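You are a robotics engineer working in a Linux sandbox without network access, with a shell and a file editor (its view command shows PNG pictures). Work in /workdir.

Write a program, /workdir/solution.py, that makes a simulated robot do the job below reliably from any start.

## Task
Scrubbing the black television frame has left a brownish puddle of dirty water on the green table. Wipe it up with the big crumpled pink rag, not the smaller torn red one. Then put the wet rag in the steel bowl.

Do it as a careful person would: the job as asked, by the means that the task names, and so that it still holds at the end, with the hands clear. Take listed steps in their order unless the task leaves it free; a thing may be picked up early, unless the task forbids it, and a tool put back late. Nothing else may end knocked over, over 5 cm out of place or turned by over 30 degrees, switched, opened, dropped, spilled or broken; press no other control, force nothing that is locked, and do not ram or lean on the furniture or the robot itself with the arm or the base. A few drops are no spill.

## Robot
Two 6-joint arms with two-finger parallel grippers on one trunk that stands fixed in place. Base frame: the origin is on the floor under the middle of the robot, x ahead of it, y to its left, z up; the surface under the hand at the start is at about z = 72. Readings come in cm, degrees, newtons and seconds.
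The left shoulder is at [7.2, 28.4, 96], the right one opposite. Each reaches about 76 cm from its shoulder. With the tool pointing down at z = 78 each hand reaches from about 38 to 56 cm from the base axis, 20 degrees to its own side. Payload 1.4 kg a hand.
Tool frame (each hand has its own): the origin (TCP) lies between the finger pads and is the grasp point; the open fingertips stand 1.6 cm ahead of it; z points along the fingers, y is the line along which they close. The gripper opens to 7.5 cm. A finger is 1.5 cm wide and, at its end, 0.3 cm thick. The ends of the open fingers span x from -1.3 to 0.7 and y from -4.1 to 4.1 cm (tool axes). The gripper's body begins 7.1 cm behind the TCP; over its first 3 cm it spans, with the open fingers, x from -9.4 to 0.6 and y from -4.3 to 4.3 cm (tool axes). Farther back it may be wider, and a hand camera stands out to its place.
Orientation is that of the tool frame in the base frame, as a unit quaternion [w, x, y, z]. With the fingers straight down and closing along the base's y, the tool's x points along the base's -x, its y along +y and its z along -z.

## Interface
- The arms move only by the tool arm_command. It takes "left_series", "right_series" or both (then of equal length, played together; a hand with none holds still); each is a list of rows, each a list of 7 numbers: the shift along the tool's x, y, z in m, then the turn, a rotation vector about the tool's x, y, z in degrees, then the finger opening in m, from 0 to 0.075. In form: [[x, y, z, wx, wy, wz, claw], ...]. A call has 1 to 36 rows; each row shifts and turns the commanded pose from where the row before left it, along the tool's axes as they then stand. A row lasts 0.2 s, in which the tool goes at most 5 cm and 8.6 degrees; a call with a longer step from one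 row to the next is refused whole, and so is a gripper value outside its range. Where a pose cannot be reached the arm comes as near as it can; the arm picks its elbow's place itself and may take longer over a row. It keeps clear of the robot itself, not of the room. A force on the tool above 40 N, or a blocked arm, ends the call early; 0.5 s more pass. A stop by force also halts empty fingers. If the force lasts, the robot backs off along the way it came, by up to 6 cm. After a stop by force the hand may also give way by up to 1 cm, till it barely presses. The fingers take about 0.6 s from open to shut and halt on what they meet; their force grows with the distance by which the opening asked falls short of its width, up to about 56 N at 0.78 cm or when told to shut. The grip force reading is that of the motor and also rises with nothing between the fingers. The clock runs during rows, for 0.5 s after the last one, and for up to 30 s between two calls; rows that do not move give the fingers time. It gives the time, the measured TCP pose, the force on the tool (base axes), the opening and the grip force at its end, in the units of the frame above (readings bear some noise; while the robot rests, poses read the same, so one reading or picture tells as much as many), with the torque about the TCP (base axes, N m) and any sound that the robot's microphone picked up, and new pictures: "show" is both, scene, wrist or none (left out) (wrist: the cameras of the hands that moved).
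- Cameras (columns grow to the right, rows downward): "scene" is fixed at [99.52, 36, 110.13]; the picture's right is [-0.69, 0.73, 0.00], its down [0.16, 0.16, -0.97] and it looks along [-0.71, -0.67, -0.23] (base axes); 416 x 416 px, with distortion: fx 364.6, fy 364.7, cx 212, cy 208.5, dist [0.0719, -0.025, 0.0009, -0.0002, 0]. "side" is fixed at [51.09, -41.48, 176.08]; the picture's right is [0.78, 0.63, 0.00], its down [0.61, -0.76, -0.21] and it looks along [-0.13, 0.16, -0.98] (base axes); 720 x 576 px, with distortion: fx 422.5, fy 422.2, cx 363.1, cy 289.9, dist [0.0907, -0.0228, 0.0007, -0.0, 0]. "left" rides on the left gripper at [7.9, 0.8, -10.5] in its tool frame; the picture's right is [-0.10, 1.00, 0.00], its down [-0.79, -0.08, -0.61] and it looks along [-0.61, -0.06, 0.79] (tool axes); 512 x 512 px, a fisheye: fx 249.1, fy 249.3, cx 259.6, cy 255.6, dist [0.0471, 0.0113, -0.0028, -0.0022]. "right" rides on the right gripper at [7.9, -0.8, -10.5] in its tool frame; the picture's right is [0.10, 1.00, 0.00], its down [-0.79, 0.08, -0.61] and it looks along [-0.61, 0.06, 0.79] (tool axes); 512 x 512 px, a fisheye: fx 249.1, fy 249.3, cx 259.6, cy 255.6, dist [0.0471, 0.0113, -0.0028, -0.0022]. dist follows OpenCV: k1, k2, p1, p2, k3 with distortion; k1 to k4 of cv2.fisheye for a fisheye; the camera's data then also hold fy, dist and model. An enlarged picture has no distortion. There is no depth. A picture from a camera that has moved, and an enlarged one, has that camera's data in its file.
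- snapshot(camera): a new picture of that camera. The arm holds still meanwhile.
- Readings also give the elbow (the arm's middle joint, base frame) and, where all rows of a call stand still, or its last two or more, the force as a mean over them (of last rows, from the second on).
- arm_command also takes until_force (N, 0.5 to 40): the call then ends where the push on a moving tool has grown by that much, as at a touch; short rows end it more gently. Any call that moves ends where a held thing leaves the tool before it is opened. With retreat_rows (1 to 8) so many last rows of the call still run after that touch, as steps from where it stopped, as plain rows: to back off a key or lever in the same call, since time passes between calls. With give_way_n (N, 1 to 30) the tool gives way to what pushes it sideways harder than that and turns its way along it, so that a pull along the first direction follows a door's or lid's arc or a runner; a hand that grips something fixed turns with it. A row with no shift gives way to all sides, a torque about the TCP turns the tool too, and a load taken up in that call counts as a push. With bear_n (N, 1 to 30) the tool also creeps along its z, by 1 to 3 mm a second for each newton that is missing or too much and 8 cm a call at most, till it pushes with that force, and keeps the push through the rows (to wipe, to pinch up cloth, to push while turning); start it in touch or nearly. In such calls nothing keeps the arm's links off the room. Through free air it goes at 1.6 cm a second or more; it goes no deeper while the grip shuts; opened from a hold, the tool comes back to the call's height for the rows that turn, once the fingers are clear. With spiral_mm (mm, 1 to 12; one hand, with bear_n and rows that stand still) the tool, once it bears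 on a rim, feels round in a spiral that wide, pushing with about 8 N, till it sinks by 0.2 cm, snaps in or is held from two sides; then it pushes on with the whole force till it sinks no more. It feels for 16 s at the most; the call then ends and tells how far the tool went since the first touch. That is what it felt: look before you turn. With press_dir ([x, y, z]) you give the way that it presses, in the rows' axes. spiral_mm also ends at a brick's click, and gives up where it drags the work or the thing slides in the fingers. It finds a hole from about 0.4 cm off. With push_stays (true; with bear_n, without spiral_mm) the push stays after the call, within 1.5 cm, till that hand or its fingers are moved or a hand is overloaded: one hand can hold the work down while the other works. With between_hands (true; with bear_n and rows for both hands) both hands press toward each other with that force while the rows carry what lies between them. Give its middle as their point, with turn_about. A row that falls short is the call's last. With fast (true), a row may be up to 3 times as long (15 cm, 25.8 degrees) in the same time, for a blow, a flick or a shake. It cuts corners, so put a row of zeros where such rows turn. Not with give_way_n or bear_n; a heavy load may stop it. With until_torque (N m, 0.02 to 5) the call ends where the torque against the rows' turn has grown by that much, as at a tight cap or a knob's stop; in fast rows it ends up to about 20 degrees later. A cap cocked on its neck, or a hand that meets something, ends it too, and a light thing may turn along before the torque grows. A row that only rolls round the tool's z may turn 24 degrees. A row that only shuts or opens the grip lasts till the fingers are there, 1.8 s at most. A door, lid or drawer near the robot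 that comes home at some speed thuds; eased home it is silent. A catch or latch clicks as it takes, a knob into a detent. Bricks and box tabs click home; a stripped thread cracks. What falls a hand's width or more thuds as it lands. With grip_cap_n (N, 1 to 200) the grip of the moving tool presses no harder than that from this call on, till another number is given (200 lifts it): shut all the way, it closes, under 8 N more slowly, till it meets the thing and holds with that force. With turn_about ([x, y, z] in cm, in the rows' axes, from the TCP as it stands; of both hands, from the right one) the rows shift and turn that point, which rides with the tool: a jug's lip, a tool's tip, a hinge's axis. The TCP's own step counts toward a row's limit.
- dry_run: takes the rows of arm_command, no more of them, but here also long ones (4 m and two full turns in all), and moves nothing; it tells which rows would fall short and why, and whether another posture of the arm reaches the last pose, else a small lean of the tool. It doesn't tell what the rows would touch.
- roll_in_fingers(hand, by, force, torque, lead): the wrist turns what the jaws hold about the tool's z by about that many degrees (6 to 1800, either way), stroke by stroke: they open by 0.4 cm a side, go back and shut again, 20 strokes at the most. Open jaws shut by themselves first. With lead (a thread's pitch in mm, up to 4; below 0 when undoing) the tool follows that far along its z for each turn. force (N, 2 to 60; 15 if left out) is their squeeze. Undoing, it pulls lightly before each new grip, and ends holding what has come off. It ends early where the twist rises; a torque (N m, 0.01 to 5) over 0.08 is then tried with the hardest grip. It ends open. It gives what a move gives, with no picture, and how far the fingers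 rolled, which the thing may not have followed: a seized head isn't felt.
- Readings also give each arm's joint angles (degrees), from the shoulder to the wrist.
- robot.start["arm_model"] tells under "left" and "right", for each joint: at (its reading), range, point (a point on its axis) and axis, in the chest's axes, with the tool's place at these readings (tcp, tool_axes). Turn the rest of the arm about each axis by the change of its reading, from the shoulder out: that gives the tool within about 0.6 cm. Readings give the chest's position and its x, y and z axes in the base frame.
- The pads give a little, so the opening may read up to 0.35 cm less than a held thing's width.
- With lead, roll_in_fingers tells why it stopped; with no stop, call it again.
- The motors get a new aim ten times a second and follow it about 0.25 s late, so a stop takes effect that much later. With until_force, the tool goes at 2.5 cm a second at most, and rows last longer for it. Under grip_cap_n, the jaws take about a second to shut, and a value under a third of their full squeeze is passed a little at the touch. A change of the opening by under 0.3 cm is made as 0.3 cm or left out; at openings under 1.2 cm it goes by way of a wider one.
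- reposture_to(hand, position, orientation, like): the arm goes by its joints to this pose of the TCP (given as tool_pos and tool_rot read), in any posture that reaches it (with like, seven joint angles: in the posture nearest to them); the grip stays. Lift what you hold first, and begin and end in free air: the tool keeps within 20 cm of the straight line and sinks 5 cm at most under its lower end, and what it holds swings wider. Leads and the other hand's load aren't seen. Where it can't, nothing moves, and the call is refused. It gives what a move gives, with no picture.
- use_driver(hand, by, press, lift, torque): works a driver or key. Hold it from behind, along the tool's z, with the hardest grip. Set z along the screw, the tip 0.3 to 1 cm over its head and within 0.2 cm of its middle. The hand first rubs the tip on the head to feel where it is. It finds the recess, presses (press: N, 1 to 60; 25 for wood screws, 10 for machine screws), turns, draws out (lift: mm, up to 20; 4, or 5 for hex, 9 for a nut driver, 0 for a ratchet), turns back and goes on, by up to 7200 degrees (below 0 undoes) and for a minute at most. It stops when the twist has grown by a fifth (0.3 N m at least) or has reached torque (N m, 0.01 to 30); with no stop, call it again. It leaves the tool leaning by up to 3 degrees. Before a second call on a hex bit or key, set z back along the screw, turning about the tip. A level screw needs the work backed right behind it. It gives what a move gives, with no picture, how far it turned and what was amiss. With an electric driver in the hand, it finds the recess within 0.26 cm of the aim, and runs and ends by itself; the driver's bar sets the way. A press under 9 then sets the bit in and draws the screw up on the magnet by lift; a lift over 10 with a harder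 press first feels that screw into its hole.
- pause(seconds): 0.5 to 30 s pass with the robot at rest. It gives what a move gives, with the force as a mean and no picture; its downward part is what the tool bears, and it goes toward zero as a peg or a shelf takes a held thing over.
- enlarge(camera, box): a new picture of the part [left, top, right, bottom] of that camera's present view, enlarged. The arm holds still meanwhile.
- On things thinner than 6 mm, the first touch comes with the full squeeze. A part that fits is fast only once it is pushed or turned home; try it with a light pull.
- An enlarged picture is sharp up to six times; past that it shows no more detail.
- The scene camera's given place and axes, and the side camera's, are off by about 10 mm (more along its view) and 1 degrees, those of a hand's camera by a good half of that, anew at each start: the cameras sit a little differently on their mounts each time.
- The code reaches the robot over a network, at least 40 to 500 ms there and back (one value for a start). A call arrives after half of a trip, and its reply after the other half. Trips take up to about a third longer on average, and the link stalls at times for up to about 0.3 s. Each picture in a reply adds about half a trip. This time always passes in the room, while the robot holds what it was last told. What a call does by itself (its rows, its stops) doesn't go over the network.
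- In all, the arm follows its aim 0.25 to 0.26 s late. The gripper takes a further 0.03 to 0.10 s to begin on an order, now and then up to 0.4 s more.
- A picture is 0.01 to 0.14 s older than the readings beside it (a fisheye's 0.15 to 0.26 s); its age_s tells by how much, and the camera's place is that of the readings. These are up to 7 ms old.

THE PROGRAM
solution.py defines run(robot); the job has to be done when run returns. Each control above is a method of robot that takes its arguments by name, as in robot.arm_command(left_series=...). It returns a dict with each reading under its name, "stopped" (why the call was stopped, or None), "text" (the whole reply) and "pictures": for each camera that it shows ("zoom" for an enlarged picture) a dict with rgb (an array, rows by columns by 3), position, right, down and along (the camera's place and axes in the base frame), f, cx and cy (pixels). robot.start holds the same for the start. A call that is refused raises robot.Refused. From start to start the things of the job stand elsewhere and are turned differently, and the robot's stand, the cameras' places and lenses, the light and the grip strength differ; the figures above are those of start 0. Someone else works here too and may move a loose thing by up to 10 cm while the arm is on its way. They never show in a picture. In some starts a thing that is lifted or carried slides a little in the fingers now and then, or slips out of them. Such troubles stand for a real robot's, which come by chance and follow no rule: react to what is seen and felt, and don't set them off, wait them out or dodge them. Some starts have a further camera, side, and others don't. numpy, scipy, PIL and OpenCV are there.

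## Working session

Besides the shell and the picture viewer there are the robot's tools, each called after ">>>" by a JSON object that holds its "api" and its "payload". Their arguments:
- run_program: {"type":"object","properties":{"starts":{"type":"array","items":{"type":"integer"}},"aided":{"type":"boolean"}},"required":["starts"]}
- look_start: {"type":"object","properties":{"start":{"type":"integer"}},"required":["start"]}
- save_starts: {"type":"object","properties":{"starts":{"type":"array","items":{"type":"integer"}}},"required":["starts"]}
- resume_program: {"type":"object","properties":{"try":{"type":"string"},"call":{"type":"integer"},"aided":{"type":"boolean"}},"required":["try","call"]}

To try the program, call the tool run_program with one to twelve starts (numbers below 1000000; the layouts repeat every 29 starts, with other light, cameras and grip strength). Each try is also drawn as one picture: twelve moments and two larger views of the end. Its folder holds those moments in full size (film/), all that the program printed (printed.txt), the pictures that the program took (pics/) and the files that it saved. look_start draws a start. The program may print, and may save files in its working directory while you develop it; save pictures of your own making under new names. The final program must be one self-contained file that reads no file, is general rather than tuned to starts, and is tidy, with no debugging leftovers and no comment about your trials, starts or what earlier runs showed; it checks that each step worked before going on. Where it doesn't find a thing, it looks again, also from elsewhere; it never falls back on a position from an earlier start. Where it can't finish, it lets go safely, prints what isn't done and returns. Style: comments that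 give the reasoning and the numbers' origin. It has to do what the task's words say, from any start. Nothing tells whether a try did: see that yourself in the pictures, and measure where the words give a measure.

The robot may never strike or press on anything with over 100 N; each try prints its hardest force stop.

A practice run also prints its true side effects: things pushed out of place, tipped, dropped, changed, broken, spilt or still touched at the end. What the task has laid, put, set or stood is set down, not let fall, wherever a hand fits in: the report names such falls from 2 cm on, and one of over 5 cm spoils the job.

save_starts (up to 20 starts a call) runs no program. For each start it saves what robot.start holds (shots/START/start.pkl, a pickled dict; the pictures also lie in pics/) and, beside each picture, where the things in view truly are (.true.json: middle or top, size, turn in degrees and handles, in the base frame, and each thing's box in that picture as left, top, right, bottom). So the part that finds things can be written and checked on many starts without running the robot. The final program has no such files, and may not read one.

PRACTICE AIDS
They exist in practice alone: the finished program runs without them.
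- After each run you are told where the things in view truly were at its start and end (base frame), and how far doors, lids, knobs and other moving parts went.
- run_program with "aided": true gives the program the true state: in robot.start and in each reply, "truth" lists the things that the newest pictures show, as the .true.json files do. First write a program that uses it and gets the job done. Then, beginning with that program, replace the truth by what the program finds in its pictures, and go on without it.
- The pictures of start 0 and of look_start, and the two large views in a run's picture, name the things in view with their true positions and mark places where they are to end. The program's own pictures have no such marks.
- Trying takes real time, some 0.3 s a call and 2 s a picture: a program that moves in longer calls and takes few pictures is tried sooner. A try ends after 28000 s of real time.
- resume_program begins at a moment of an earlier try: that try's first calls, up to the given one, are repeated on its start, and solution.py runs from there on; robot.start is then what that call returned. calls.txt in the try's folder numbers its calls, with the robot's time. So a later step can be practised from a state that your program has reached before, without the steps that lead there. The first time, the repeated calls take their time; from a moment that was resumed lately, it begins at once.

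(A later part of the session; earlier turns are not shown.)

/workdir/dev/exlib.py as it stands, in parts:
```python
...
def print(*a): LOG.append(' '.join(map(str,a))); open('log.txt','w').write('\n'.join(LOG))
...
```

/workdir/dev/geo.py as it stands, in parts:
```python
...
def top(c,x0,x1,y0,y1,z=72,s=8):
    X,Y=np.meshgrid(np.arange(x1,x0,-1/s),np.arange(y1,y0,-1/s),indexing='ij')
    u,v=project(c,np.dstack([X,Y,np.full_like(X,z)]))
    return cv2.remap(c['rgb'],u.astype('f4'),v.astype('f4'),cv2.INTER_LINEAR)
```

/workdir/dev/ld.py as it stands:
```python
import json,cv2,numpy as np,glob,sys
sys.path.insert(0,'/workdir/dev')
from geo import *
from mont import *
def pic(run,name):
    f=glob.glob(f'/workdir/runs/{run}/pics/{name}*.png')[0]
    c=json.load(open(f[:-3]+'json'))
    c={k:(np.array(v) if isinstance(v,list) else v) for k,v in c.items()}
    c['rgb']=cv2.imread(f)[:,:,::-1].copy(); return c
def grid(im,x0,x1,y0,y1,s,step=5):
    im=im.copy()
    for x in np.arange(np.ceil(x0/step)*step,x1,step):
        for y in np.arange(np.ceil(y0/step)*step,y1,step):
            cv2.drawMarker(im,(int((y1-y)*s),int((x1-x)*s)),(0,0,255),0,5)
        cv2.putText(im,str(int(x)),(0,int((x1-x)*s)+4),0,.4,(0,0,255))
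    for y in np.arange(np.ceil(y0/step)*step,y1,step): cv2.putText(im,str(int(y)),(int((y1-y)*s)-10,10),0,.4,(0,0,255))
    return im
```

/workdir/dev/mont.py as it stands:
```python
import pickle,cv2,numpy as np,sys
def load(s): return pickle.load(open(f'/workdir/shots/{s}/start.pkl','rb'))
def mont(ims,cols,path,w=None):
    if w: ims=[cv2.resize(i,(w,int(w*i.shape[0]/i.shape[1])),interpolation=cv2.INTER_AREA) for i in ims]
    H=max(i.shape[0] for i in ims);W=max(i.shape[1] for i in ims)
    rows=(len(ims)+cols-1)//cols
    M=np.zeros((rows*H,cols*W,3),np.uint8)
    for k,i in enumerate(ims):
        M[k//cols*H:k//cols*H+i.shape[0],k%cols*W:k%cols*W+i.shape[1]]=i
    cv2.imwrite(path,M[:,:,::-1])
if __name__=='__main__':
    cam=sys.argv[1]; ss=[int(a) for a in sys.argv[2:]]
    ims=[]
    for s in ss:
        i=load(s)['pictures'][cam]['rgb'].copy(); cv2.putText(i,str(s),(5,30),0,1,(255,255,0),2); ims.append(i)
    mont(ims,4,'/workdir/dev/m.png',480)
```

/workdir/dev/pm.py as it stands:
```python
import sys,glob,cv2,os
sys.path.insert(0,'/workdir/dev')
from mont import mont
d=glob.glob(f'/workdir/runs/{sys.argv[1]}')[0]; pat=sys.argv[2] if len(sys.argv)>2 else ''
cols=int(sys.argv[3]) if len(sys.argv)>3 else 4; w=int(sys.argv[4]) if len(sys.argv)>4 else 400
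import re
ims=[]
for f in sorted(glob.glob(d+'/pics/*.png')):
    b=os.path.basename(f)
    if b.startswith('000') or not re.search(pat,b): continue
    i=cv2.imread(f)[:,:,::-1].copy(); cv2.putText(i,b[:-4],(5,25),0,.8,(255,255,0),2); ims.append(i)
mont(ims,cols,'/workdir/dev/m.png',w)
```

View /workdir/start0/pics/000_side.png

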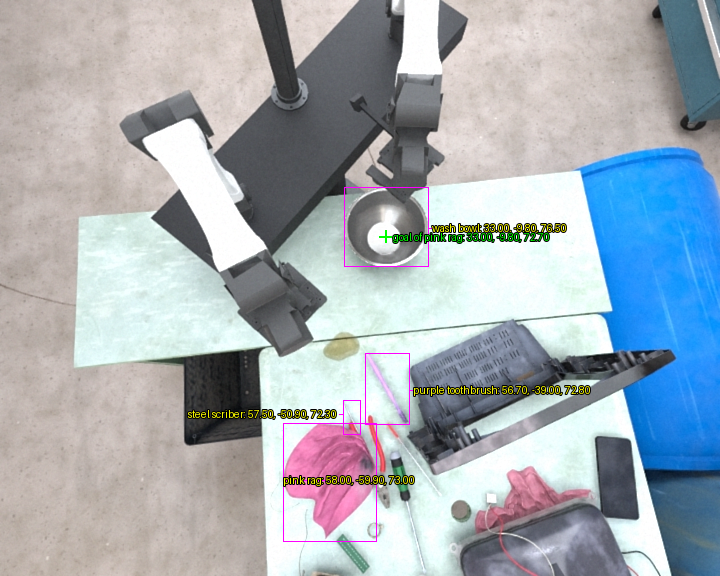

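```bash
cd /workdir; ls runs/007_start29 runs/007_start29/pics; cat runs/007_start29/printed.txt | cut -c1-300 | head -40; cat dev/e5.py; python3 dev/pm.py 007_start55 '' 4 450
```

```text
runs/007_start29:
calls.txt
film
film.png
pics
printed.txt
solution.py

runs/007_start29/pics:
000_left.json
000_left.png
000_right.json
000_right.png
000_scene.json
000_scene.png
000_side.json
000_side.png
001_left.json
001_left.png
002_right.json
002_right.png
003_right.json
003_right.png
005_right.json
005_right.png
006_right.json
006_right.png
006_scene.json
006_scene.png
008_right.json
008_right.png
010_right.json
010_right.png
011_left.json
011_left.png
CAMS ['scene', 'right', 'left', 'side']
go         t=2.5 cmd=[32. 24. 97.] meas=[32.1  23.92 97.04] dR=[ 0.3  0.1 -0.1] F=[-1.3, -0.3, -1.0] w=7.49 g=0.0 stop=
        pink rag [58.0, -59.9, 73.0] 75.4 [[58.8, -51.2, 72.6], [48.7, -63.5, 72.1], [66.2, -72.8, 72.1], [68.1, -59.3, 72.1]] 0.77
        purple toothbrush [56.7, -39.0, 72.8] -21.0
TRUTH [('pink rag', [58.0, -59.9, 73.0]), ('wash bowl', [33.0, -9.8, 76.5]), ('purple toothbrush', [56.7, -39.0, 72.8])]
go         t=4.3 cmd=[ 35.18 -36.23  97.  ] meas=[ 35.2  -36.24  97.34] dR=[ 0.1 -0.2  0.2] F=[-1.0, -0.3, 1.5] w=7.49 g=0.0 stop=
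        pink rag [58.0, -59.9, 73.0] 75.4 [[58.8, -51.2, 72.6], [48.7, -63.5, 72.1], [66.2, -72.8, 72.1], [68.1, -59.3, 72.1]] 0.77
        purple toothbrush [56.7, -39.0, 72.8] -21.0
TRUTH [('pink rag', [58.0, -59.9, 73.0]), ('wash bowl', [33.0, -9.8, 76.5]), ('purple toothbrush', [56.7, -39.0, 72.8])]
go         t=6.4 cmd=[ 41.04 -37.48  81.  ] meas=[ 40.74 -37.5   81.15] dR=[ 0.2 -0.3  0.2] F=[-5.3, 1.4, 0.6] w=7.49 g=0.1 stop=
        pink rag [58.0, -59.9, 73.0] 75.4 [[58.8, -51.2, 72.6], [48.7, -63.5, 72.1], [66.2, -72.8, 72.1], [68.1, -59.3, 72.1]] 0.77
        purple toothbrush [56.7, -39.0, 72.8] -21.0
TRUTH [('pink rag', [58.0, -59.9, 73.0]), ('wash bowl', [33.0, -9.8, 76.5]), ('purple toothbrush', [56.7, -39.0, 72.8])]
go         t=8.5 cmd=[ 47.6  -53.92  87.  ] meas=[ 47.29 -53.62  87.13] dR=[-0.   0.3  0.3] F=[-3.6, 3.0, -0.6] w=7.49 g=0.0 stop=
        pink rag [58.0, -59.9, 73.0] 75.4 [[58.8, -51.2, 72.6], [48.7, -63.5, 72.1], [66.2, -72.8, 72.1], [68.1, -59.3, 72.1]] 0.77
        purple toothbrush [56.7, -39.0, 72.8] -21.0
TRUTH [('pink rag', [58.0, -59.9, 73.0]), ('wash bowl', [33.0, -9.8, 76.5]), ('purple toothbrush', [56.7, -39.0, 72.8])]
go         t=10.4 cmd=[ 52.8  -56.91  79.  ] meas=[ 52.58 -56.61  79.24] dR=[0.1 0.6 0.1] F=[-7.9, 3.7, 3.2] w=7.49 g=0.2 stop=
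        pink rag [58.0, -59.9, 73.0] 75.4 [[58.8, -51.2, 72.6], [48.7, -63.5, 72.1], [66.2, -72.8, 72.1], [68.1, -59.3, 72.1]] 0.77
        purple toothbrush [56.7, -39.0, 72.8] -21.0
TRUTH [('pink rag', [58.0, -59.9, 73.0]), ('wash bowl', [33.0, -9.8, 76.5]), ('purple toothbrush', [56.7, -39.0, 72.8])]
go         t=13.1 cmd=[ 43.  -37.9  92. ] meas=[ 43.33 -38.07  91.74] dR=[ 0.1 -0.4  0.2] F=[5.8, -2.3, 1.0] w=7.49 g=0.0 stop=
go         t=15.8 cmd=[33.  -9.8 96. ] meas=[32.86 -9.88 96.12] dR=[ 0.5 -0.1  0.1] F=[-3.1, -2.0, -1.5] w=7.49 g=0.0 stop=
        pink rag [58.0, -59.9, 73.0] 75.4 [[58.8, -51.2, 72.6], [48.7, -63.5, 72.1], [66.2, -72.8, 72.1], [68.1, -59.3, 72.1]] 0.77
        purple toothbrush [56.7, -39.0, 72.8] -21.0
TRUTH [('pink rag', [58.0, -59.9, 73.0]), ('wash bowl', [33.0, -9.8, 76.5]), ('purple toothbrush', [56.7, -39.0, 72.8])]
go         t=17.4 cmd=[33.  -9.8 86. ] meas=[33.13 -9.67 86.52] dR=[ 0.4 -0.5  0.1] F=[0.1, -0.2, 2.7] w=7.49 g=0.0 stop=
        pink rag [58.0, -59.9, 73.0] 75.4 [[58.8, -51.2, 72.6], [48.7, -63.5, 72.1], [66.2, -72.8, 72.1], [68.1, -59.3, 72.1]] 0.77
        purple toothbrush [56.7, -39.0, 72.8] -21.0
TRUTH [('pink rag', [58.0, -59.9, 73.0]), ('wash bowl', [33.4, -9.3, 76.5]), ('purple toothbrush', [56.7, -39.0, 72.8])]
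def run(robot):
    st=robot.start
    print('CAMS',list(st['pictures']))
    rag=np.array(truth(st,'pink rag')['centre']); bowl=np.array(truth(st,'wash bowl')['centre'])
    sg=1 if rag[1]>0 else -1
    a=A(robot,'left' if sg>0 else 'right'); b=A(robot,'right' if sg>0 else 'left')
    pud=rag[:2]+(np.array([-15.,22]) if sg<0 else np.array([-22.,-15]))
    def tr(l):
        print('TRUTH',[(t['name'],t['centre']) for t in l['truth'] if t['name'] in('pink rag','wash bowl','purple toothbrush')])
    p=np.array([32,-sg*24,97]);tr(b.go(p,orient(sg*40,25),step=4,show='wrist'))
    u=(pud-a.base);u/=np.linalg.norm(u)
    p=np.r_[pud-8*u,97];tr(a.go(p,a.ori(p,20),step=4,show='wrist'))
    p=np.r_[pud-2*u,81];tr(a.go(p,a.ori(p,12),step=4,show='wrist'))
    g=rag[:2]+([0,0] if sg<0 else [1,-5])
    u=(g-a.base);u/=np.linalg.norm(u)
    p=np.r_[g-12*u+([0,0] if sg<0 else [0,-3]),87];tr(a.go(p,a.ori(p,32),step=4,show='wrist'))
    p=np.r_[g-6*u,79];tr(a.go(p,a.ori(p,35),step=3,show='both'))
    p=np.r_[pud,92];a.go(p,a.ori(p,20),step=4)
    p=np.r_[bowl[:2],96];tr(a.go(p,a.ori(p,15),step=4,show='wrist'))
    p=np.r_[bowl[:2],86];tr(a.go(p,a.ori(p,8),step=4,show='wrist'))
    a.snap(b.h)
```

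View /workdir/dev/m.png

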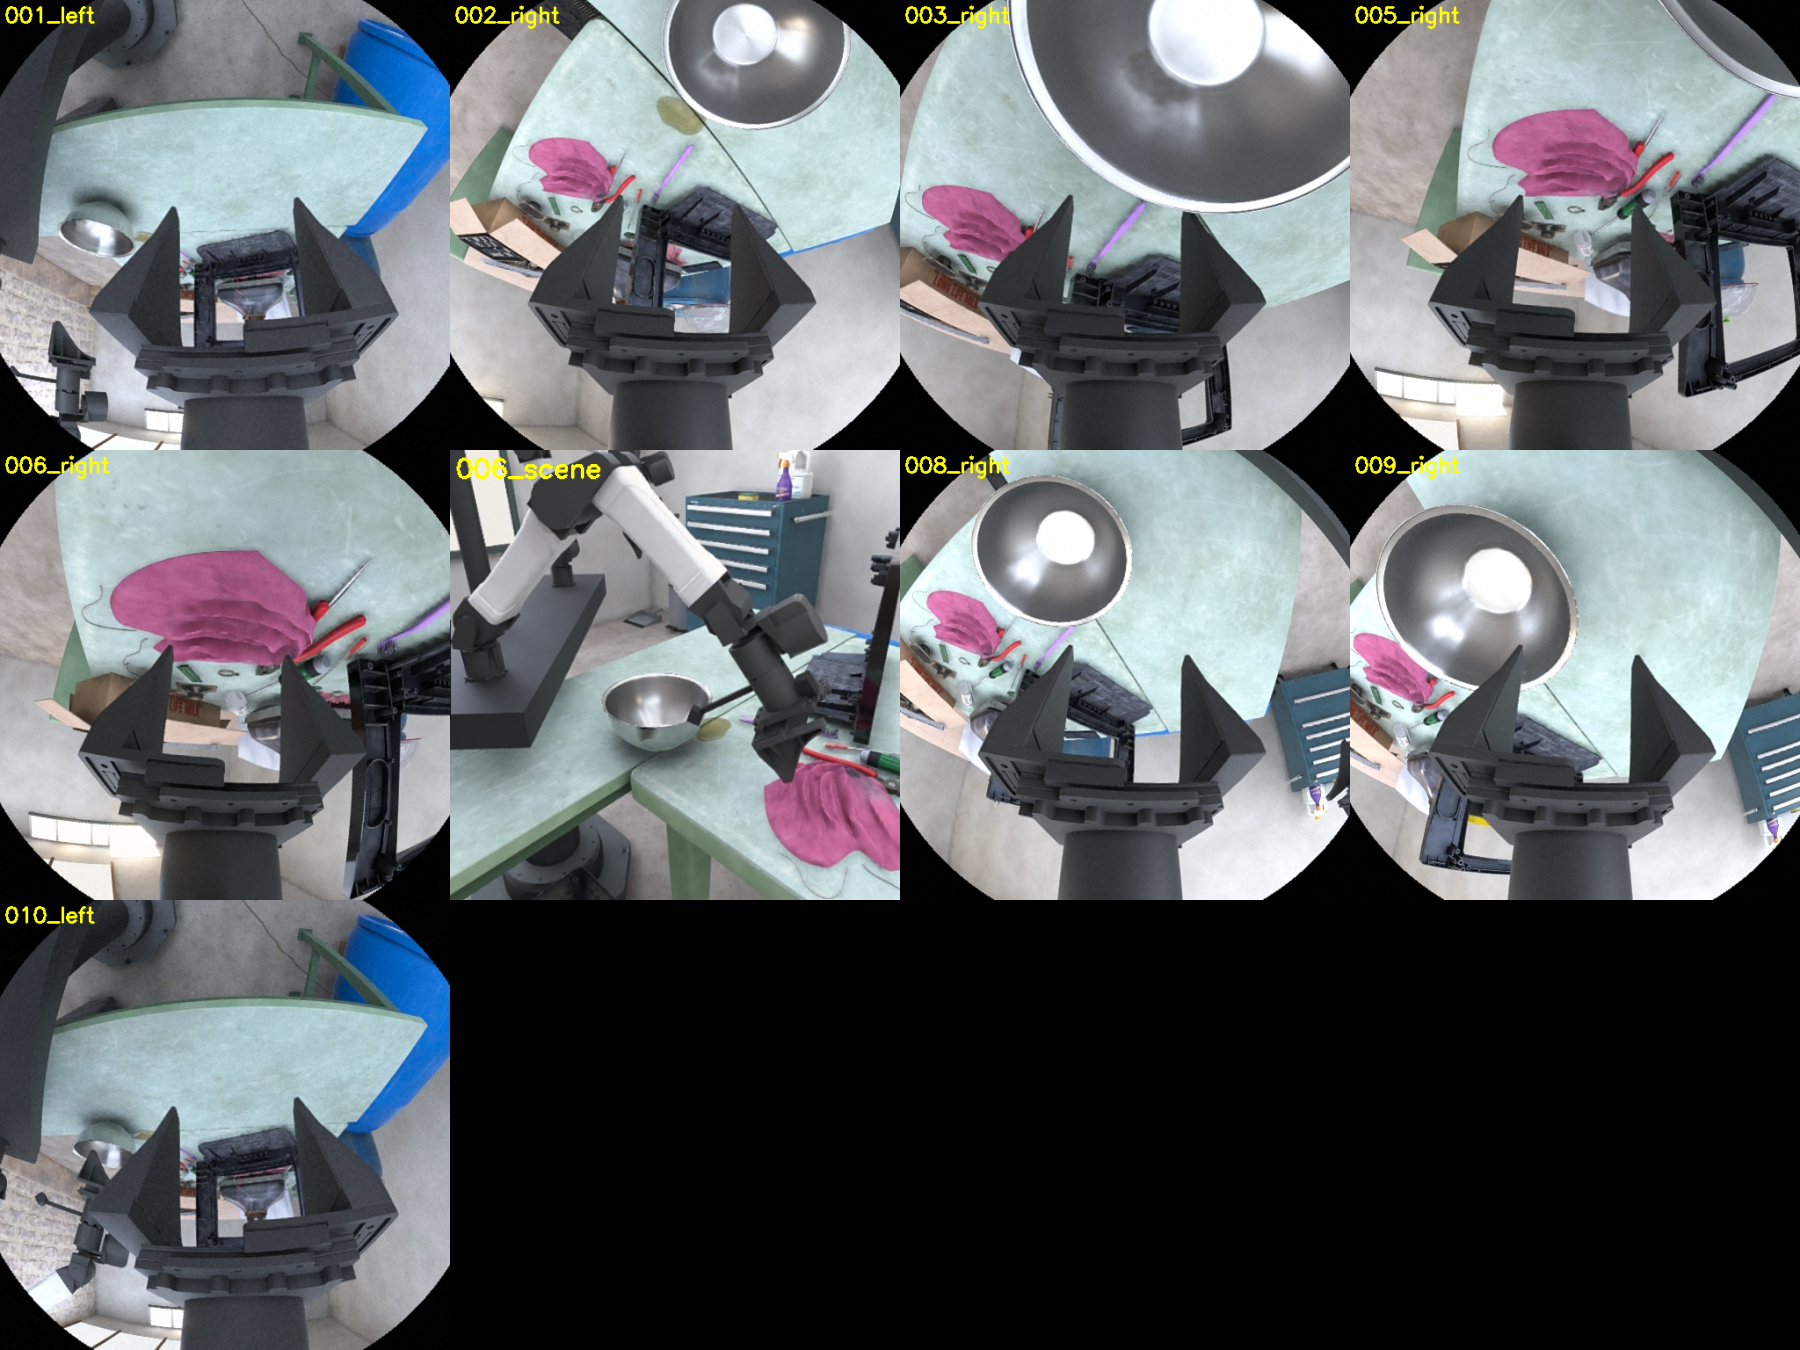

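```bash
cd /workdir; grep -E "^go|TRUTH" runs/007_start55/printed.txt | cut -c1-170; for s in 0 1 3 4 5 8 9 10 12 19 25 28; do echo "== $s $(head -1 runs/008_start$s/log.txt)"; grep -E "^(go|still)" runs/008_start$s/log.txt | sed -n 4,6p | cut -c1-170; done
```

```text
go         t=2.2 cmd=[32. 24. 97.] meas=[31.87 24.01 96.9 ] dR=[0.1 0.1 0.4] F=[-0.8, -1.5, -0.7] w=7.49 g=0.1 stop=
TRUTH [('pink rag', [61.5, -49.3, 73.0]), ('wash bowl', [31.3, -21.2, 76.5])]
go         t=3.6 cmd=[ 38.52 -27.83  97.  ] meas=[ 38.38 -27.89  97.33] dR=[ 0.  -0.3 -0.7] F=[2.7, 1.5, 3.5] w=7.49 g=0.1 stop=
TRUTH [('pink rag', [61.5, -49.3, 73.0]), ('wash bowl', [31.3, -21.2, 76.5]), ('purple toothbrush', [60.2, -28.4, 72.8])]
go         t=5.1 cmd=[ 44.5  -27.43  81.  ] meas=[ 44.57 -27.54  81.44] dR=[-0.1 -0.8 -0.4] F=[-5.3, -0.9, 0.6] w=7.49 g=0.1 stop=
TRUTH [('pink rag', [61.5, -49.3, 73.0]), ('wash bowl', [33.9, -25.2, 76.5]), ('purple toothbrush', [60.2, -28.4, 72.8])]
go         t=6.9 cmd=[ 50.17 -45.36  87.  ] meas=[ 49.92 -45.14  86.48] dR=[0.  1.1 0.5] F=[-1.2, -0.7, -2.4] w=7.49 g=0.2 stop=
TRUTH [('pink rag', [61.5, -49.3, 73.0]), ('wash bowl', [35.5, -30.7, 76.5]), ('purple toothbrush', [60.2, -28.4, 72.8])]
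go         t=8.3 cmd=[ 55.83 -47.33  79.  ] meas=[ 55.65 -47.18  79.27] dR=[-0.1  0.6  0.2] F=[0.2, 0.6, -0.4] w=7.49 g=0.1 stop=
TRUTH [('pink rag', [61.5, -49.3, 73.0]), ('wash bowl', [35.5, -30.7, 76.5]), ('purple toothbrush', [60.2, -28.4, 72.8])]
go         t=10.3 cmd=[ 46.5 -27.3  92. ] meas=[ 46.57 -27.45  91.23] dR=[-0.1  0.8  0. ] F=[-2.6, -0.4, -3.8] w=7.49 g=0.0 stop=
go         t=12.0 cmd=[ 31.3 -21.2  96. ] meas=[ 31.57 -21.17  96.01] dR=[ 0.2 -0.2  0. ] F=[-2.2, -1.0, -1.1] w=7.49 g=0.1 stop=
TRUTH [('pink rag', [61.5, -49.3, 73.0]), ('wash bowl', [35.5, -30.7, 76.5]), ('purple toothbrush', [60.2, -28.4, 72.8])]
go         t=13.2 cmd=[ 31.3 -21.2  86. ] meas=[ 31.31 -21.19  86.42] dR=[ 0.4 -0.7  0.1] F=[0.3, -1.2, 2.4] w=7.49 g=0.0 stop=
TRUTH [('pink rag', [61.5, -49.3, 73.0]), ('wash bowl', [35.5, -30.7, 76.5]), ('purple toothbrush', [60.2, -28.4, 72.8])]
== 0 VARIANT 8
go         t=7.9 cmd=[ 57.13 -60.4   72.  ] meas=[ 57.93 -61.07  74.14] dR=[-1.5 -1.9  0.1] F=[0.4, 0.3, 2.7] w=7.52 g=0.1 stop=
still      t=10.4 cmd=[ 57.13 -60.4   72.  ] meas=[ 58.05 -61.13  73.95] dR=[-1.9 -2.  -0. ] F=[-2.7, 1.9, 3.6] w=0.2 g=55.9 stop=
go         t=12.3 cmd=[ 55.4 -59.4  82. ] meas=[ 55.37 -59.42  81.23] dR=[-0.2  0.6  0.1] F=[9.5, -5.4, -0.8] w=0.2 g=55.8 stop=
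== 1 VARIANT 0
go         t=8.7 cmd=[ 60.27 -45.51  72.  ] meas=[ 61.4  -45.72  74.19] dR=[-0.5 -2.6  0.3] F=[-6.6, 2.5, 5.1] w=7.51 g=0.1 stop=
still      t=14.8 cmd=[ 60.27 -45.51  72.  ] meas=[ 61.76 -45.83  74.21] dR=[-0.7 -3.4  0.2] F=[-1.2, 0.1, 3.9] w=0.61 g=9.3 stop=
go         t=16.9 cmd=[ 58.34 -44.99  82.  ] meas=[ 58.34 -44.86  81.25] dR=[0.2 0.2 0. ] F=[10.0, -2.0, -3.3] w=0.58 g=8.7 stop=
== 3 VARIANT 5
go         t=8.4 cmd=[ 60.56 -49.97  72.  ] meas=[ 61.11 -50.22  73.49] dR=[-0.3 -1.2  0.3] F=[-3.7, 1.5, 3.2] w=7.49 g=0.1 stop=
still      t=14.4 cmd=[ 60.56 -49.97  72.  ] meas=[ 61.19 -50.26  73.35] dR=[-0.7 -1.6  0. ] F=[-4.5, 1.0, 2.7] w=0.43 g=6.6 stop=
go         t=16.9 cmd=[ 58.67 -49.31  82.  ] meas=[ 58.51 -49.3   80.83] dR=[ 0.2  0.8 -0.1] F=[3.0, -0.1, -2.0] w=0.17 g=52.7 stop=
== 4 VARIANT 10
go         t=8.0 cmd=[ 63.69 -42.24  72.  ] meas=[ 64.74 -42.42  74.27] dR=[-0.6 -2.8  0. ] F=[-4.4, 1.5, 5.7] w=7.51 g=0.0 stop=
still      t=11.1 cmd=[ 63.69 -42.24  72.  ] meas=[ 65.22 -42.5   74.36] dR=[-0.6 -3.6  0.1] F=[-0.1, -0.4, 3.5] w=0.22 g=51.1 stop=
go         t=13.0 cmd=[ 61.73 -41.86  82.  ] meas=[ 61.7  -41.79  80.95] dR=[ 0.2  0.5 -0.1] F=[6.5, -1.6, -2.6] w=0.22 g=51.0 stop=
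== 5 VARIANT 1
go         t=8.5 cmd=[ 60.27 -45.51  72.  ] meas=[ 60.52 -45.65  72.74] dR=[-0.2 -0.4 -0. ] F=[0.7, -0.9, 0.4] w=7.51 g=0.1 stop=
still      t=14.6 cmd=[ 60.27 -45.51  72.  ] meas=[ 60.65 -45.66  72.62] dR=[-0.3 -0.5 -0.1] F=[-0.3, 0.0, 1.6] w=0.0 g=0.1 stop=
go         t=16.8 cmd=[ 58.34 -44.99  82.  ] meas=[ 58.47 -45.16  81.41] dR=[-0.1  0.  -0.2] F=[4.6, -0.4, -1.8] w=0.0 g=0.1 stop=
== 8 VARIANT 2
go         t=7.4 cmd=[ 60.27 -45.51  72.  ] meas=[ 61.32 -46.16  74.37] dR=[-1.1 -2.8 -0.2] F=[-6.7, 1.2, 5.8] w=7.5 g=0.1 stop=
still      t=13.2 cmd=[ 60.27 -45.51  72.  ] meas=[ 61.66 -46.29  74.43] dR=[-1.3 -3.3 -0.3] F=[-2.0, -0.8, 5.0] w=0.6 g=6.8 stop=
go         t=15.0 cmd=[ 58.34 -44.99  82.  ] meas=[ 58.31 -45.17  81.16] dR=[-0.1  0.6 -0.2] F=[5.8, -2.3, -1.3] w=0.6 g=5.3 stop=
== 9 VARIANT 6
go         t=7.7 cmd=[ 60.56 -49.97  72.  ] meas=[ 61.92 -50.46  74.88] dR=[-1.5 -3.3  0.3] F=[-5.9, 2.3, 6.0] w=7.49 g=0.1 stop=
still      t=13.5 cmd=[ 60.56 -49.97  72.  ] meas=[ 62.42 -50.62  74.94] dR=[-1.8 -4.2  0.1] F=[-3.4, 1.4, 5.4] w=0.54 g=11.5 stop=
go         t=15.3 cmd=[ 58.67 -49.31  82.  ] meas=[ 58.69 -49.32  81.16] dR=[-0.1  0.5 -0. ] F=[11.3, -4.3, -1.9] w=0.54 g=10.6 stop=
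== 10 VARIANT 3
go         t=7.8 cmd=[ 60.27 -45.51  72.  ] meas=[ 61.43 -45.68  74.19] dR=[-1.  -2.5  0.2] F=[-0.6, 0.5, 4.0] w=7.5 g=0.0 stop=
still      t=10.5 cmd=[ 60.27 -45.51  72.  ] meas=[ 61.57 -45.96  74.08] dR=[-1.3 -3.1 -0. ] F=[-2.7, 0.9, 5.8] w=0.0 g=43.6 stop=
go         t=12.3 cmd=[ 58.34 -44.99  82.  ] meas=[ 58.36 -44.99  81.38] dR=[-0.   0.4  0.1] F=[8.5, -2.3, -2.0] w=0.0 g=43.7 stop=
== 12 VARIANT 11
go         t=7.5 cmd=[ 57.13 -60.4   72.  ] meas=[ 58.29 -60.94  74.47] dR=[-1.8 -2.6  0.4] F=[-3.3, 1.6, 5.8] w=7.49 g=0.0 stop=
still      t=13.4 cmd=[ 57.13 -60.4   72.  ] meas=[ 58.55 -61.17  74.54] dR=[-2.  -3.3  0.1] F=[-2.2, 0.7, 5.7] w=0.36 g=12.6 stop=
go         t=15.2 cmd=[ 55.4 -59.4  82. ] meas=[ 55.48 -59.29  81.06] dR=[0.1 0.4 0.1] F=[10.2, -6.8, -2.8] w=0.32 g=10.0 stop=
== 19 VARIANT 4
go         t=7.7 cmd=[ 60.27 -45.51  72.  ] meas=[ 61.36 -45.74  73.95] dR=[-0.9 -2.5 -0.1] F=[0.0, -0.3, 3.9] w=7.51 g=0.0 stop=
still      t=13.6 cmd=[ 60.27 -45.51  72.  ] meas=[ 61.49 -45.82  73.95] dR=[-0.9 -2.9 -0.2] F=[-4.8, 1.2, 3.3] w=0.61 g=7.0 stop=
go         t=15.4 cmd=[ 58.34 -44.99  82.  ] meas=[ 58.39 -44.93  81.18] dR=[ 0.1  0.7 -0.2] F=[3.3, -0.5, -2.5] w=0.59 g=6.8 stop=
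== 25 VARIANT 7
go         t=8.2 cmd=[ 60.56 -49.97  72.  ] meas=[ 61.78 -50.53  74.58] dR=[-1.  -2.9 -0.1] F=[-11.8, 3.5, 7.5] w=7.5 g=0.0 stop=
still      t=14.2 cmd=[ 60.56 -49.97  72.  ] meas=[ 62.23 -50.63  74.65] dR=[-1.6 -3.8 -0.1] F=[-4.4, -0.9, 5.3] w=0.49 g=7.1 stop=
go         t=16.3 cmd=[ 58.67 -49.31  82.  ] meas=[ 58.64 -49.39  81.19] dR=[ 0.1  0.5 -0.2] F=[6.6, -2.3, -1.2] w=0.47 g=6.1 stop=
== 28 VARIANT 9
go         t=8.1 cmd=[ 60.27 -45.51  72.  ] meas=[ 61.06 -45.9   73.75] dR=[-0.9 -2.   0.1] F=[-3.3, 0.8, 4.5] w=7.5 g=0.1 stop=
still      t=10.9 cmd=[ 60.27 -45.51  72.  ] meas=[ 61.1  -46.06  73.63] dR=[-1.3 -2.1 -0.1] F=[-3.3, 1.3, 3.3] w=0.0 g=44.1 stop=
go         t=13.0 cmd=[ 58.34 -44.99  82.  ] meas=[ 58.23 -45.14  81.2 ] dR=[-0.4  0.7 -0.3] F=[8.6, -2.7, -2.0] w=0.0 g=43.8 stop=
```

```bash
cd /workdir; python3 - <<'E'
import json,glob
for s in [0,14,26]:
    f=glob.glob(f'shots/{s}/**/*side*.true.json',recursive=True)[0]
    t=json.load(open(f)); t=t if isinstance(t,list) else t['things']
    for x in t:
        if s==0 or x['name'] in('wash bowl',): print(s,json.dumps(x)[:420])
E
cat runs/007_start55/calls.txt | cut -c1-200 | head; ls runs/008_start0/pics | grep png | tr '\n' ' '
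```

```text
0 {"name": "pink rag", "centre": [58.0, -59.9, 73.0], "corners": [[66.2, -72.8, 72.1], [66.1, -54.8, 73.1], [49.4, -55.3, 72.1], [50.4, -68.5, 72.1]], "top_z": 75.4, "own_corners": [[58.8, -51.2, 72.6], [48.7, -63.5, 72.1], [66.2, -72.8, 72.1], [68.1, -59.3, 72.1]], "lies_open": 0.77, "box": [283, 423, 376, 541]}
0 {"name": "wash bowl", "centre": [33.0, -9.8, 76.5], "size": [20.0, 19.7, 9.0], "yaw": -32.0, "tilt": 0, "foot_top_z": [72.0, 81.0], "box": [344, 187, 428, 266]}
0 {"name": "purple toothbrush", "centre": [56.7, -39.0, 72.8], "size": [18.6, 1.2, 1.6], "yaw": -21.0, "tilt": 0, "foot_top_z": [72.0, 73.5], "box": [365, 353, 409, 424]}
0 {"name": "steel scriber", "centre": [57.5, -50.9, 72.3], "size": [15.5, 0.6, 0.6], "yaw": -24.0, "tilt": 19, "foot_top_z": [71.9, 72.7], "box": [343, 400, 360, 434]}
14 {"name": "wash bowl", "centre": [34.9, 7.4, 76.5], "size": [20.0, 19.7, 9.0], "yaw": 118.0, "tilt": 0, "foot_top_z": [72.0, 81.0], "box": [347, 169, 458, 274]}
26 {"name": "wash bowl", "centre": [31.3, -21.2, 76.5], "size": [20.0, 19.7, 9.0], "yaw": -21.0, "tilt": 0, "foot_top_z": [72.0, 81.0], "box": [284, 277, 376, 370]}
1 2.2 s arm_command
2 3.6 s arm_command
3 5.1 s arm_command
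4 6.9 s arm_command
5 8.3 s arm_command
6 10.3 s arm_command
7 12.0 s arm_command
8 13.2 s arm_command
9 13.3 s snapshot
000_left.png 000_right.png 000_scene.png 000_side.png 003_right.png 005_right.png 006_right.png 009_right.png 011_right.png 015_right.png 016_right.png 018_zoom.png 019_right.png 022_right.png 023_right.png 025_zoom.png 027_right.png 029_left.png 030_right.png 031_right.png 032_right.png 035_right.png 035_scene.png 036_left.png 
```

```bash
cd /workdir; cat > dev/data.py <<'E'
import json,glob,re,os,sys,pickle,numpy as np,cv2
sys.path.insert(0,'/workdir/dev')
from ld import *
def truth(s):
    out={}
    for f in glob.glob(f'/workdir/shots/{s%29}/**/*.true.json',recursive=True):
        t=json.load(open(f)); t=t if isinstance(t,list) else t['things']
        for x in t: out[x['name']]=x
    rag=np.array(out['pink rag']['centre'][:2])
    pud=rag+([-15.3,21.5] if rag[1]<0 else [-21.5,-15.3])
    return dict(rag=rag,pud=pud,bowl=np.array(out['wash bowl']['centre'][:2]),all=out)
def runpics(run,pat=''):
    return [(os.path.basename(f)[:-4],pic(run,os.path.basename(f)[:-4])) for f in sorted(glob.glob(f'/workdir/runs/{run}/pics/*.png')) if re.search(pat,os.path.basename(f))]
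E
python3 - <<'E'
import sys; sys.path.insert(0,'/workdir/dev')
from data import *
ims=[]
for s in [0,2,14,22,26,11,17,6]:
    st=load(s);t=truth(s);h='right' if t['rag'][1]<0 else 'left'
    for c in (h,'scene'):
        i=st['pictures'][c]['rgb'].copy();cv2.putText(i,f'{s} {c}',(5,30),0,1,(255,255,0),2);ims.append(i)
mont(ims,4,'dev/m.png',380)
for s in range(29):
    st=load(s);print(s,st['left_tool_pos'],st['right_tool_pos'],truth(s)['rag'],truth(s)['bowl'],list(st['pictures']))
E
```

```text
0 [27.07, -3.71, 94.13] [27.75, -40.03, 96.24] [ 58.  -59.9] [33.  -9.8] ['scene', 'right', 'left', 'side']
1 [27.36, -0.12, 94.02] [25.98, -29.74, 96.11] [ 65.1 -45.8] [42.1  2.1] ['scene', 'right', 'left', 'side']
2 [26.96, -3.75, 94.16] [27.12, -37.19, 93.84] [ 72.1 -45.8] [35.8 -9.3] ['scene', 'right', 'left', 'side']
3 [26.84, -4.62, 96.35] [24.35, -30.74, 100.86] [ 61.5 -49.3] [37.8 -3.5] ['scene', 'right', 'left', 'side']
4 [27.13, 2.76, 94.0] [30.15, -25.44, 93.87] [ 68.6 -42.2] [38.6 -3.7] ['scene', 'right', 'left', 'side']
5 [26.83, -5.08, 94.19] [28.02, -38.6, 97.09] [ 65.1 -45.8] [32.  -8.3] ['scene', 'right', 'left', 'side']
6 [26.91, -5.15, 94.09] [27.25, -34.23, 96.08] [ 68.6 -49.3] [37.8 -8.8] ['scene', 'right', 'left', 'side']
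7 [26.88, -4.51, 94.13] [28.32, -31.99, 96.06] [ 68.6 -49.3] [ 29.1 -17.3] ['scene', 'right', 'left', 'side']
8 [27.34, 1.61, 94.01] [31.22, -42.53, 99.57] [ 65.1 -45.8] [43.4 -4.5] ['scene', 'right', 'left', 'side']
9 [27.08, -3.4, 94.19] [30.71, -37.32, 100.41] [ 61.5 -49.3] [ 31.5 -11.3] ['scene', 'right', 'left', 'side']
10 [27.36, -0.46, 94.0] [25.65, -29.72, 101.19] [ 65.1 -45.8] [41.2 -5.5] ['scene', 'right', 'left', 'side']
11 [27.32, 1.78, 93.98] [29.59, -36.16, 97.69] [ 72.1 -45.8] [42.3 -7.5] ['scene', 'right', 'left', 'side']
12 [26.9, -4.39, 96.33] [30.82, -37.89, 97.84] [ 58.  -59.9] [ 30. -12.] ['scene', 'right', 'left', 'side']
13 [27.38, 0.79, 94.0] [38.62, -37.25, 93.81] [ 72.1 -45.8] [34.4 -7. ] ['scene', 'right', 'left', 'side']
14 [27.15, 37.06, 93.85] [26.97, 1.79, 93.89] [74.1 43.9] [34.9  7.4] ['scene', 'right', 'left', 'side']
15 [27.16, 0.11, 93.92] [33.98, -37.62, 93.87] [ 65.1 -45.8] [ 31.7 -16.5] ['scene', 'right', 'left', 'side']
16 [27.36, -1.34, 94.03] [23.28, -34.68, 93.8] [ 68.6 -49.3] [37.7 -6.7] ['scene', 'right', 'left', 'side']
17 [27.23, -1.87, 94.03] [27.34, -28.48, 98.63] [ 72.1 -45.8] [38.3 -8.1] ['scene', 'right', 'left', 'side']
18 [27.34, 0.1, 93.99] [25.89, -38.27, 96.1] [ 65.1 -52.8] [ 30.7 -13.3] ['scene', 'right', 'left', 'side']
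19 [27.34, 1.45, 93.98] [31.52, -29.71, 96.49] [ 65.1 -45.8] [40.4 -3.7] ['scene', 'right', 'left', 'side']
20 [27.1, -2.53, 94.1] [25.16, -30.14, 100.79] [ 72.1 -45.8] [ 30.6 -13.4] ['scene', 'right', 'left', 'side']
21 [27.36, 0.44, 93.99] [31.35, -39.96, 101.45] [ 72.1 -45.8] [35.5 -8.5] ['scene', 'right', 'left', 'side']
22 [35.23, 41.83, 93.91] [26.89, 4.3, 93.94] [67.  50.9] [28.4 11.3] ['scene', 'right', 'left', 'side']
23 [27.09, 1.85, 97.23] [31.74, -29.14, 101.51] [ 72.1 -45.8] [39.6  0.6] ['scene', 'right', 'left', 'side']
24 [27.34, -2.19, 94.05] [30.21, -37.33, 93.85] [ 68.6 -42.2] [38.7 -5.6] ['scene', 'right', 'left', 'side']
25 [26.84, -5.35, 94.15] [25.84, -39.33, 93.83] [ 61.5 -49.3] [30.7 -8.5] ['scene', 'right', 'left', 'side']
26 [27.29, -2.11, 94.08] [30.48, -42.75, 101.85] [ 61.5 -49.3] [ 31.3 -21.2] ['scene', 'right', 'left', 'side']
27 [27.2, -1.03, 97.51] [33.25, -35.46, 96.41] [ 65.1 -52.8] [33. -9.] ['scene', 'right', 'left', 'side']
28 [27.36, -1.18, 94.01] [27.61, -37.23, 93.83] [ 65.1 -45.8] [ 34.8 -10.5] ['scene', 'right', 'left', 'side']
```

View /workdir/dev/m.png

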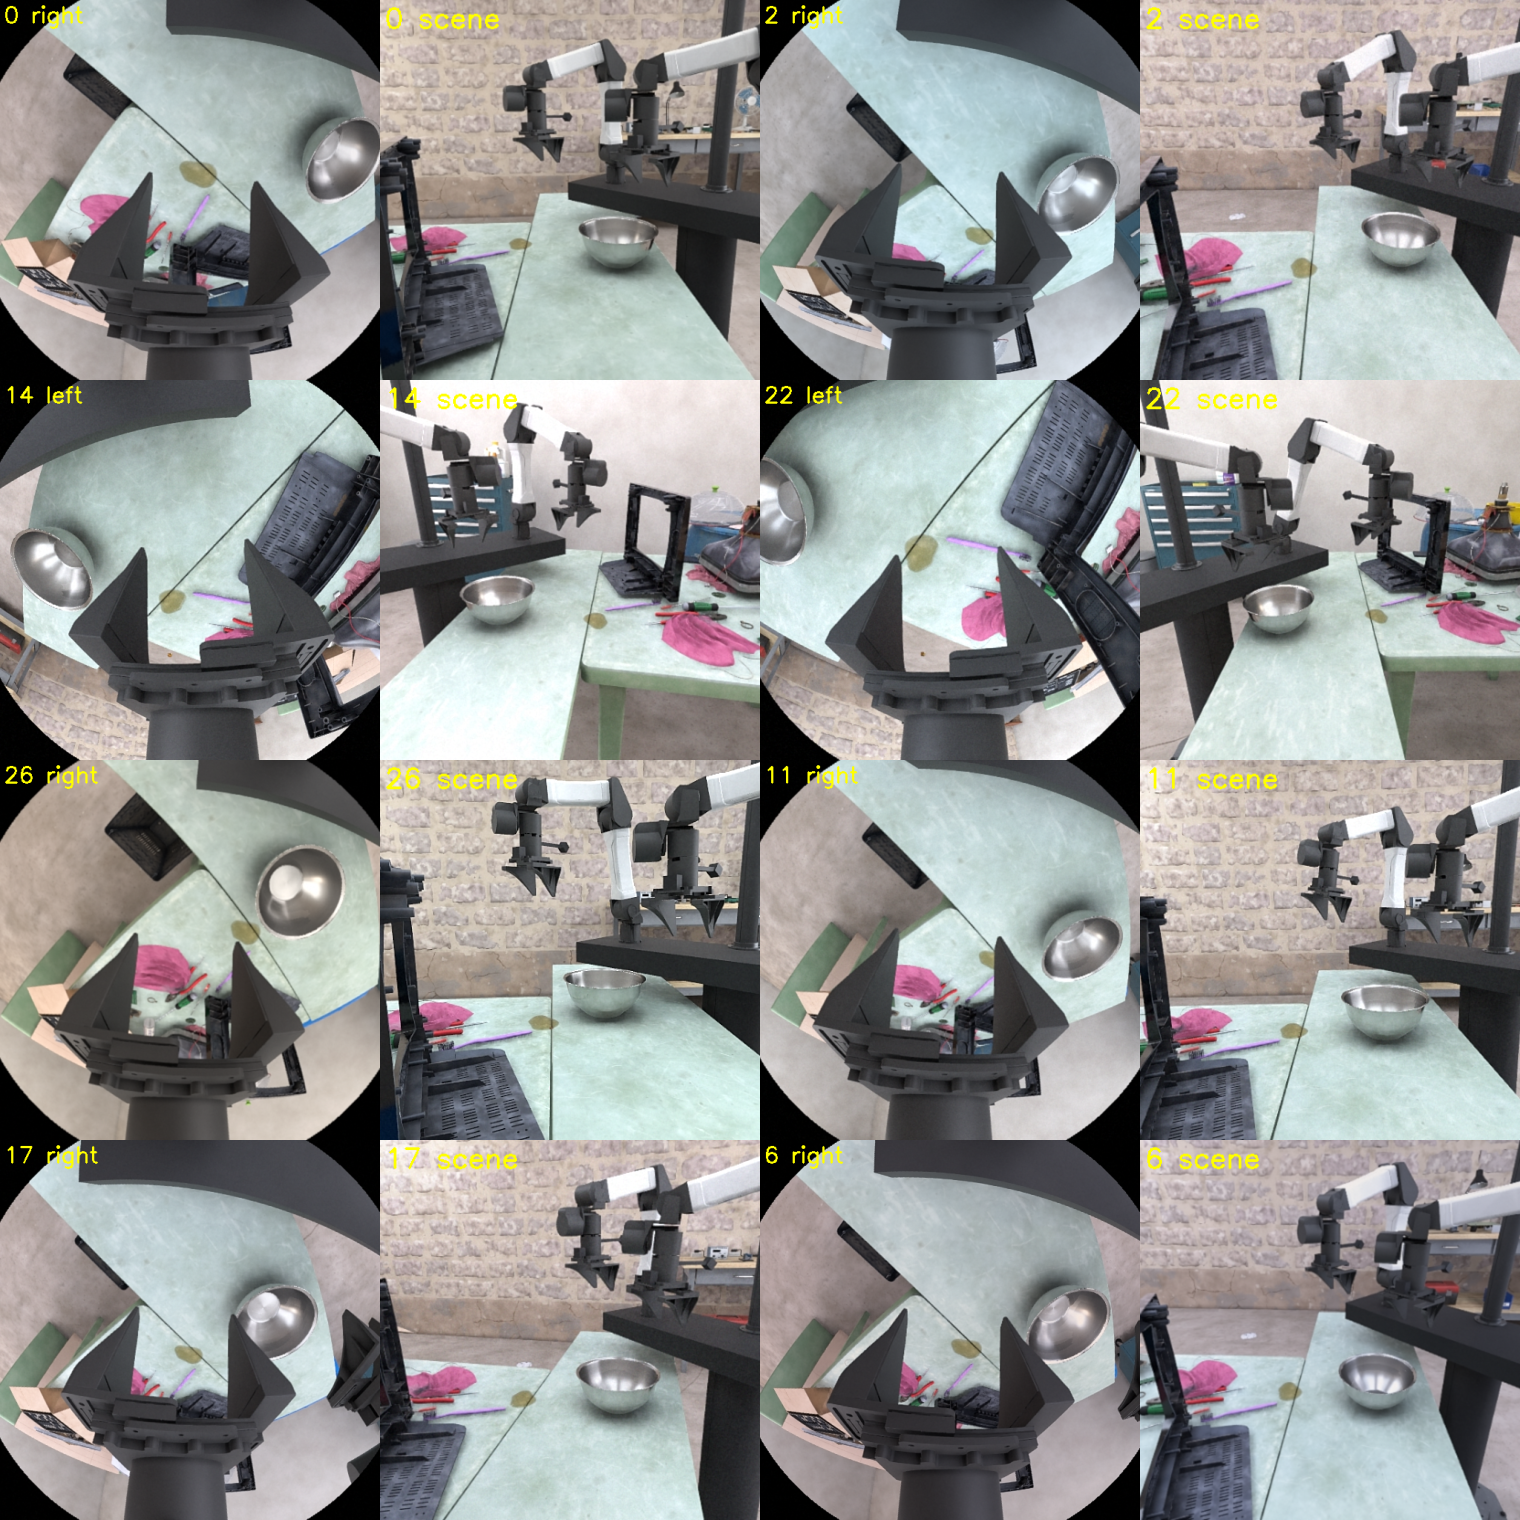

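```bash
cd /workdir; python3 - <<'E'
import sys; sys.path.insert(0,'/workdir/dev')
from data import *
import matplotlib
E
python3 - <<'E'
import sys; sys.path.insert(0,'/workdir/dev')
from data import *
def chroma(im):
    f=np.log(cv2.GaussianBlur(im,(0,0),1).astype('f4')+8)
    return f[...,0]-f[...,1],f[...,2]-f[...,1],f[...,1]
R=[]
def one(c,t):
    p=t['pud'];r=t['rag']
    im=top(c,p[0]-10,p[0]+10,p[1]-10,p[1]+10,72,4);a,b,g=chroma(im)
    tb=(a<-.02)&(g>4.3)&(b>-.25)
    if tb.sum()<1500:return
    T=np.array([np.median(a[tb]),np.median(b[tb]),np.median(g[tb])])
    pm=(b<T[1]-.2)&(g>4)
    P=np.array([np.median(a[pm]),np.median(b[pm]),np.median(g[pm])])-T if pm.sum()>100 else [np.nan]*3
    im=top(c,r[0]-7,r[0]+7,r[1]-7,r[1]+7,73,4);a,b,g=chroma(im);m=(a>T[0]+.4)
    Q=[np.nan]*6
    if m.sum()>500:
        ang=np.degrees(np.arctan2(b[m]-T[1],a[m]-T[0]));Q=[*np.percentile(ang,[10,50,90]),*np.percentile(np.hypot(a[m]-T[0],b[m]-T[1]),[10,50,90])]
    R.append([*T,*P,*Q])
for s in range(29):
    st=load(s);t=truth(s)
    for c in st['pictures'].values(): one(c,t)
for d in glob.glob('runs/007*'):
    s=int(d.split('start')[1]);t=truth(s)
    for n,c in runpics(os.path.basename(d),'^00[0-6]'): one(c,t)
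R=np.array(R);np.set_printoptions(precision=2,suppress=True,linewidth=200)
print(len(R));print('Ta Tb Tg | Pa Pb Pg | ang10 50 90 | sat10 50 90')
for q in (0,2,10,50,90,98,100):print(q,np.nanpercentile(R,q,axis=0))
# red rag etc. in the side camera of start 0
c=load(0)['pictures']['side'];a,b,g=chroma(c['rgb'])
for n,(u,v) in dict(table=(480,260),red=(540,490),red2=(515,500),pink=(315,470),pink2=(345,465),floor=(100,480),plier=(378,440),brush=(385,380),bowl=(365,220)).items():
    print(n,np.round([a[v,u]-a[260,480],b[v,u]-b[260,480],g[v,u]],2),round(float(np.degrees(np.arctan2(b[v,u]-b[260,480],a[v,u]-a[260,480])))))
E
```

```text
221
Ta Tb Tg | Pa Pb Pg | ang10 50 90 | sat10 50 90
0 [-0.17 -0.08  4.36  0.04 -0.31 -0.46  6.43 25.52 26.34  0.49  0.64  0.69]
2 [-0.14 -0.05  4.56  0.06 -0.3  -0.42  8.9  26.31 27.28  0.53  0.69  0.76]
10 [-0.11 -0.04  5.19  0.09 -0.29 -0.38 25.09 27.01 27.73  0.56  0.74  0.79]
50 [-0.09 -0.01  5.36  0.1  -0.26 -0.34 26.67 27.57 28.21  0.68  0.78  0.83]
90 [-0.05  0.02  5.47  0.12 -0.22 -0.3  27.23 28.2  28.94  0.74  0.8   0.86]
98 [-0.03  0.06  5.55  0.13 -0.22 -0.16 27.82 28.74 29.85  0.76  0.81  0.88]
100 [-0.02  0.1   5.57  0.14 -0.21  0.78 31.79 33.05 35.38  0.76  0.83  1.02]
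table [0.   0.   5.57] 0
red [0.47 0.16 4.91] 19
red2 [0.47 0.15 4.84] 17
pink [0.6  0.33 4.92] 29
pink2 [0.64 0.33 4.61] 27
floor [ 0.07 -0.03  5.28] -20
plier [0.53 0.04 4.92] 5
brush [0.02 0.1  5.38] 78
bowl [ 0.02 -0.01  4.88] -18Traceback (most recent call last):
  File "<stdin>", line 3, in <module>
ModuleNotFoundError: No module named 'matplotlib'
```

```bash
cd /workdir; python3 dev/pm.py 008_start3 'right|zoom|left' 5 360
```

```text
(no output)
```

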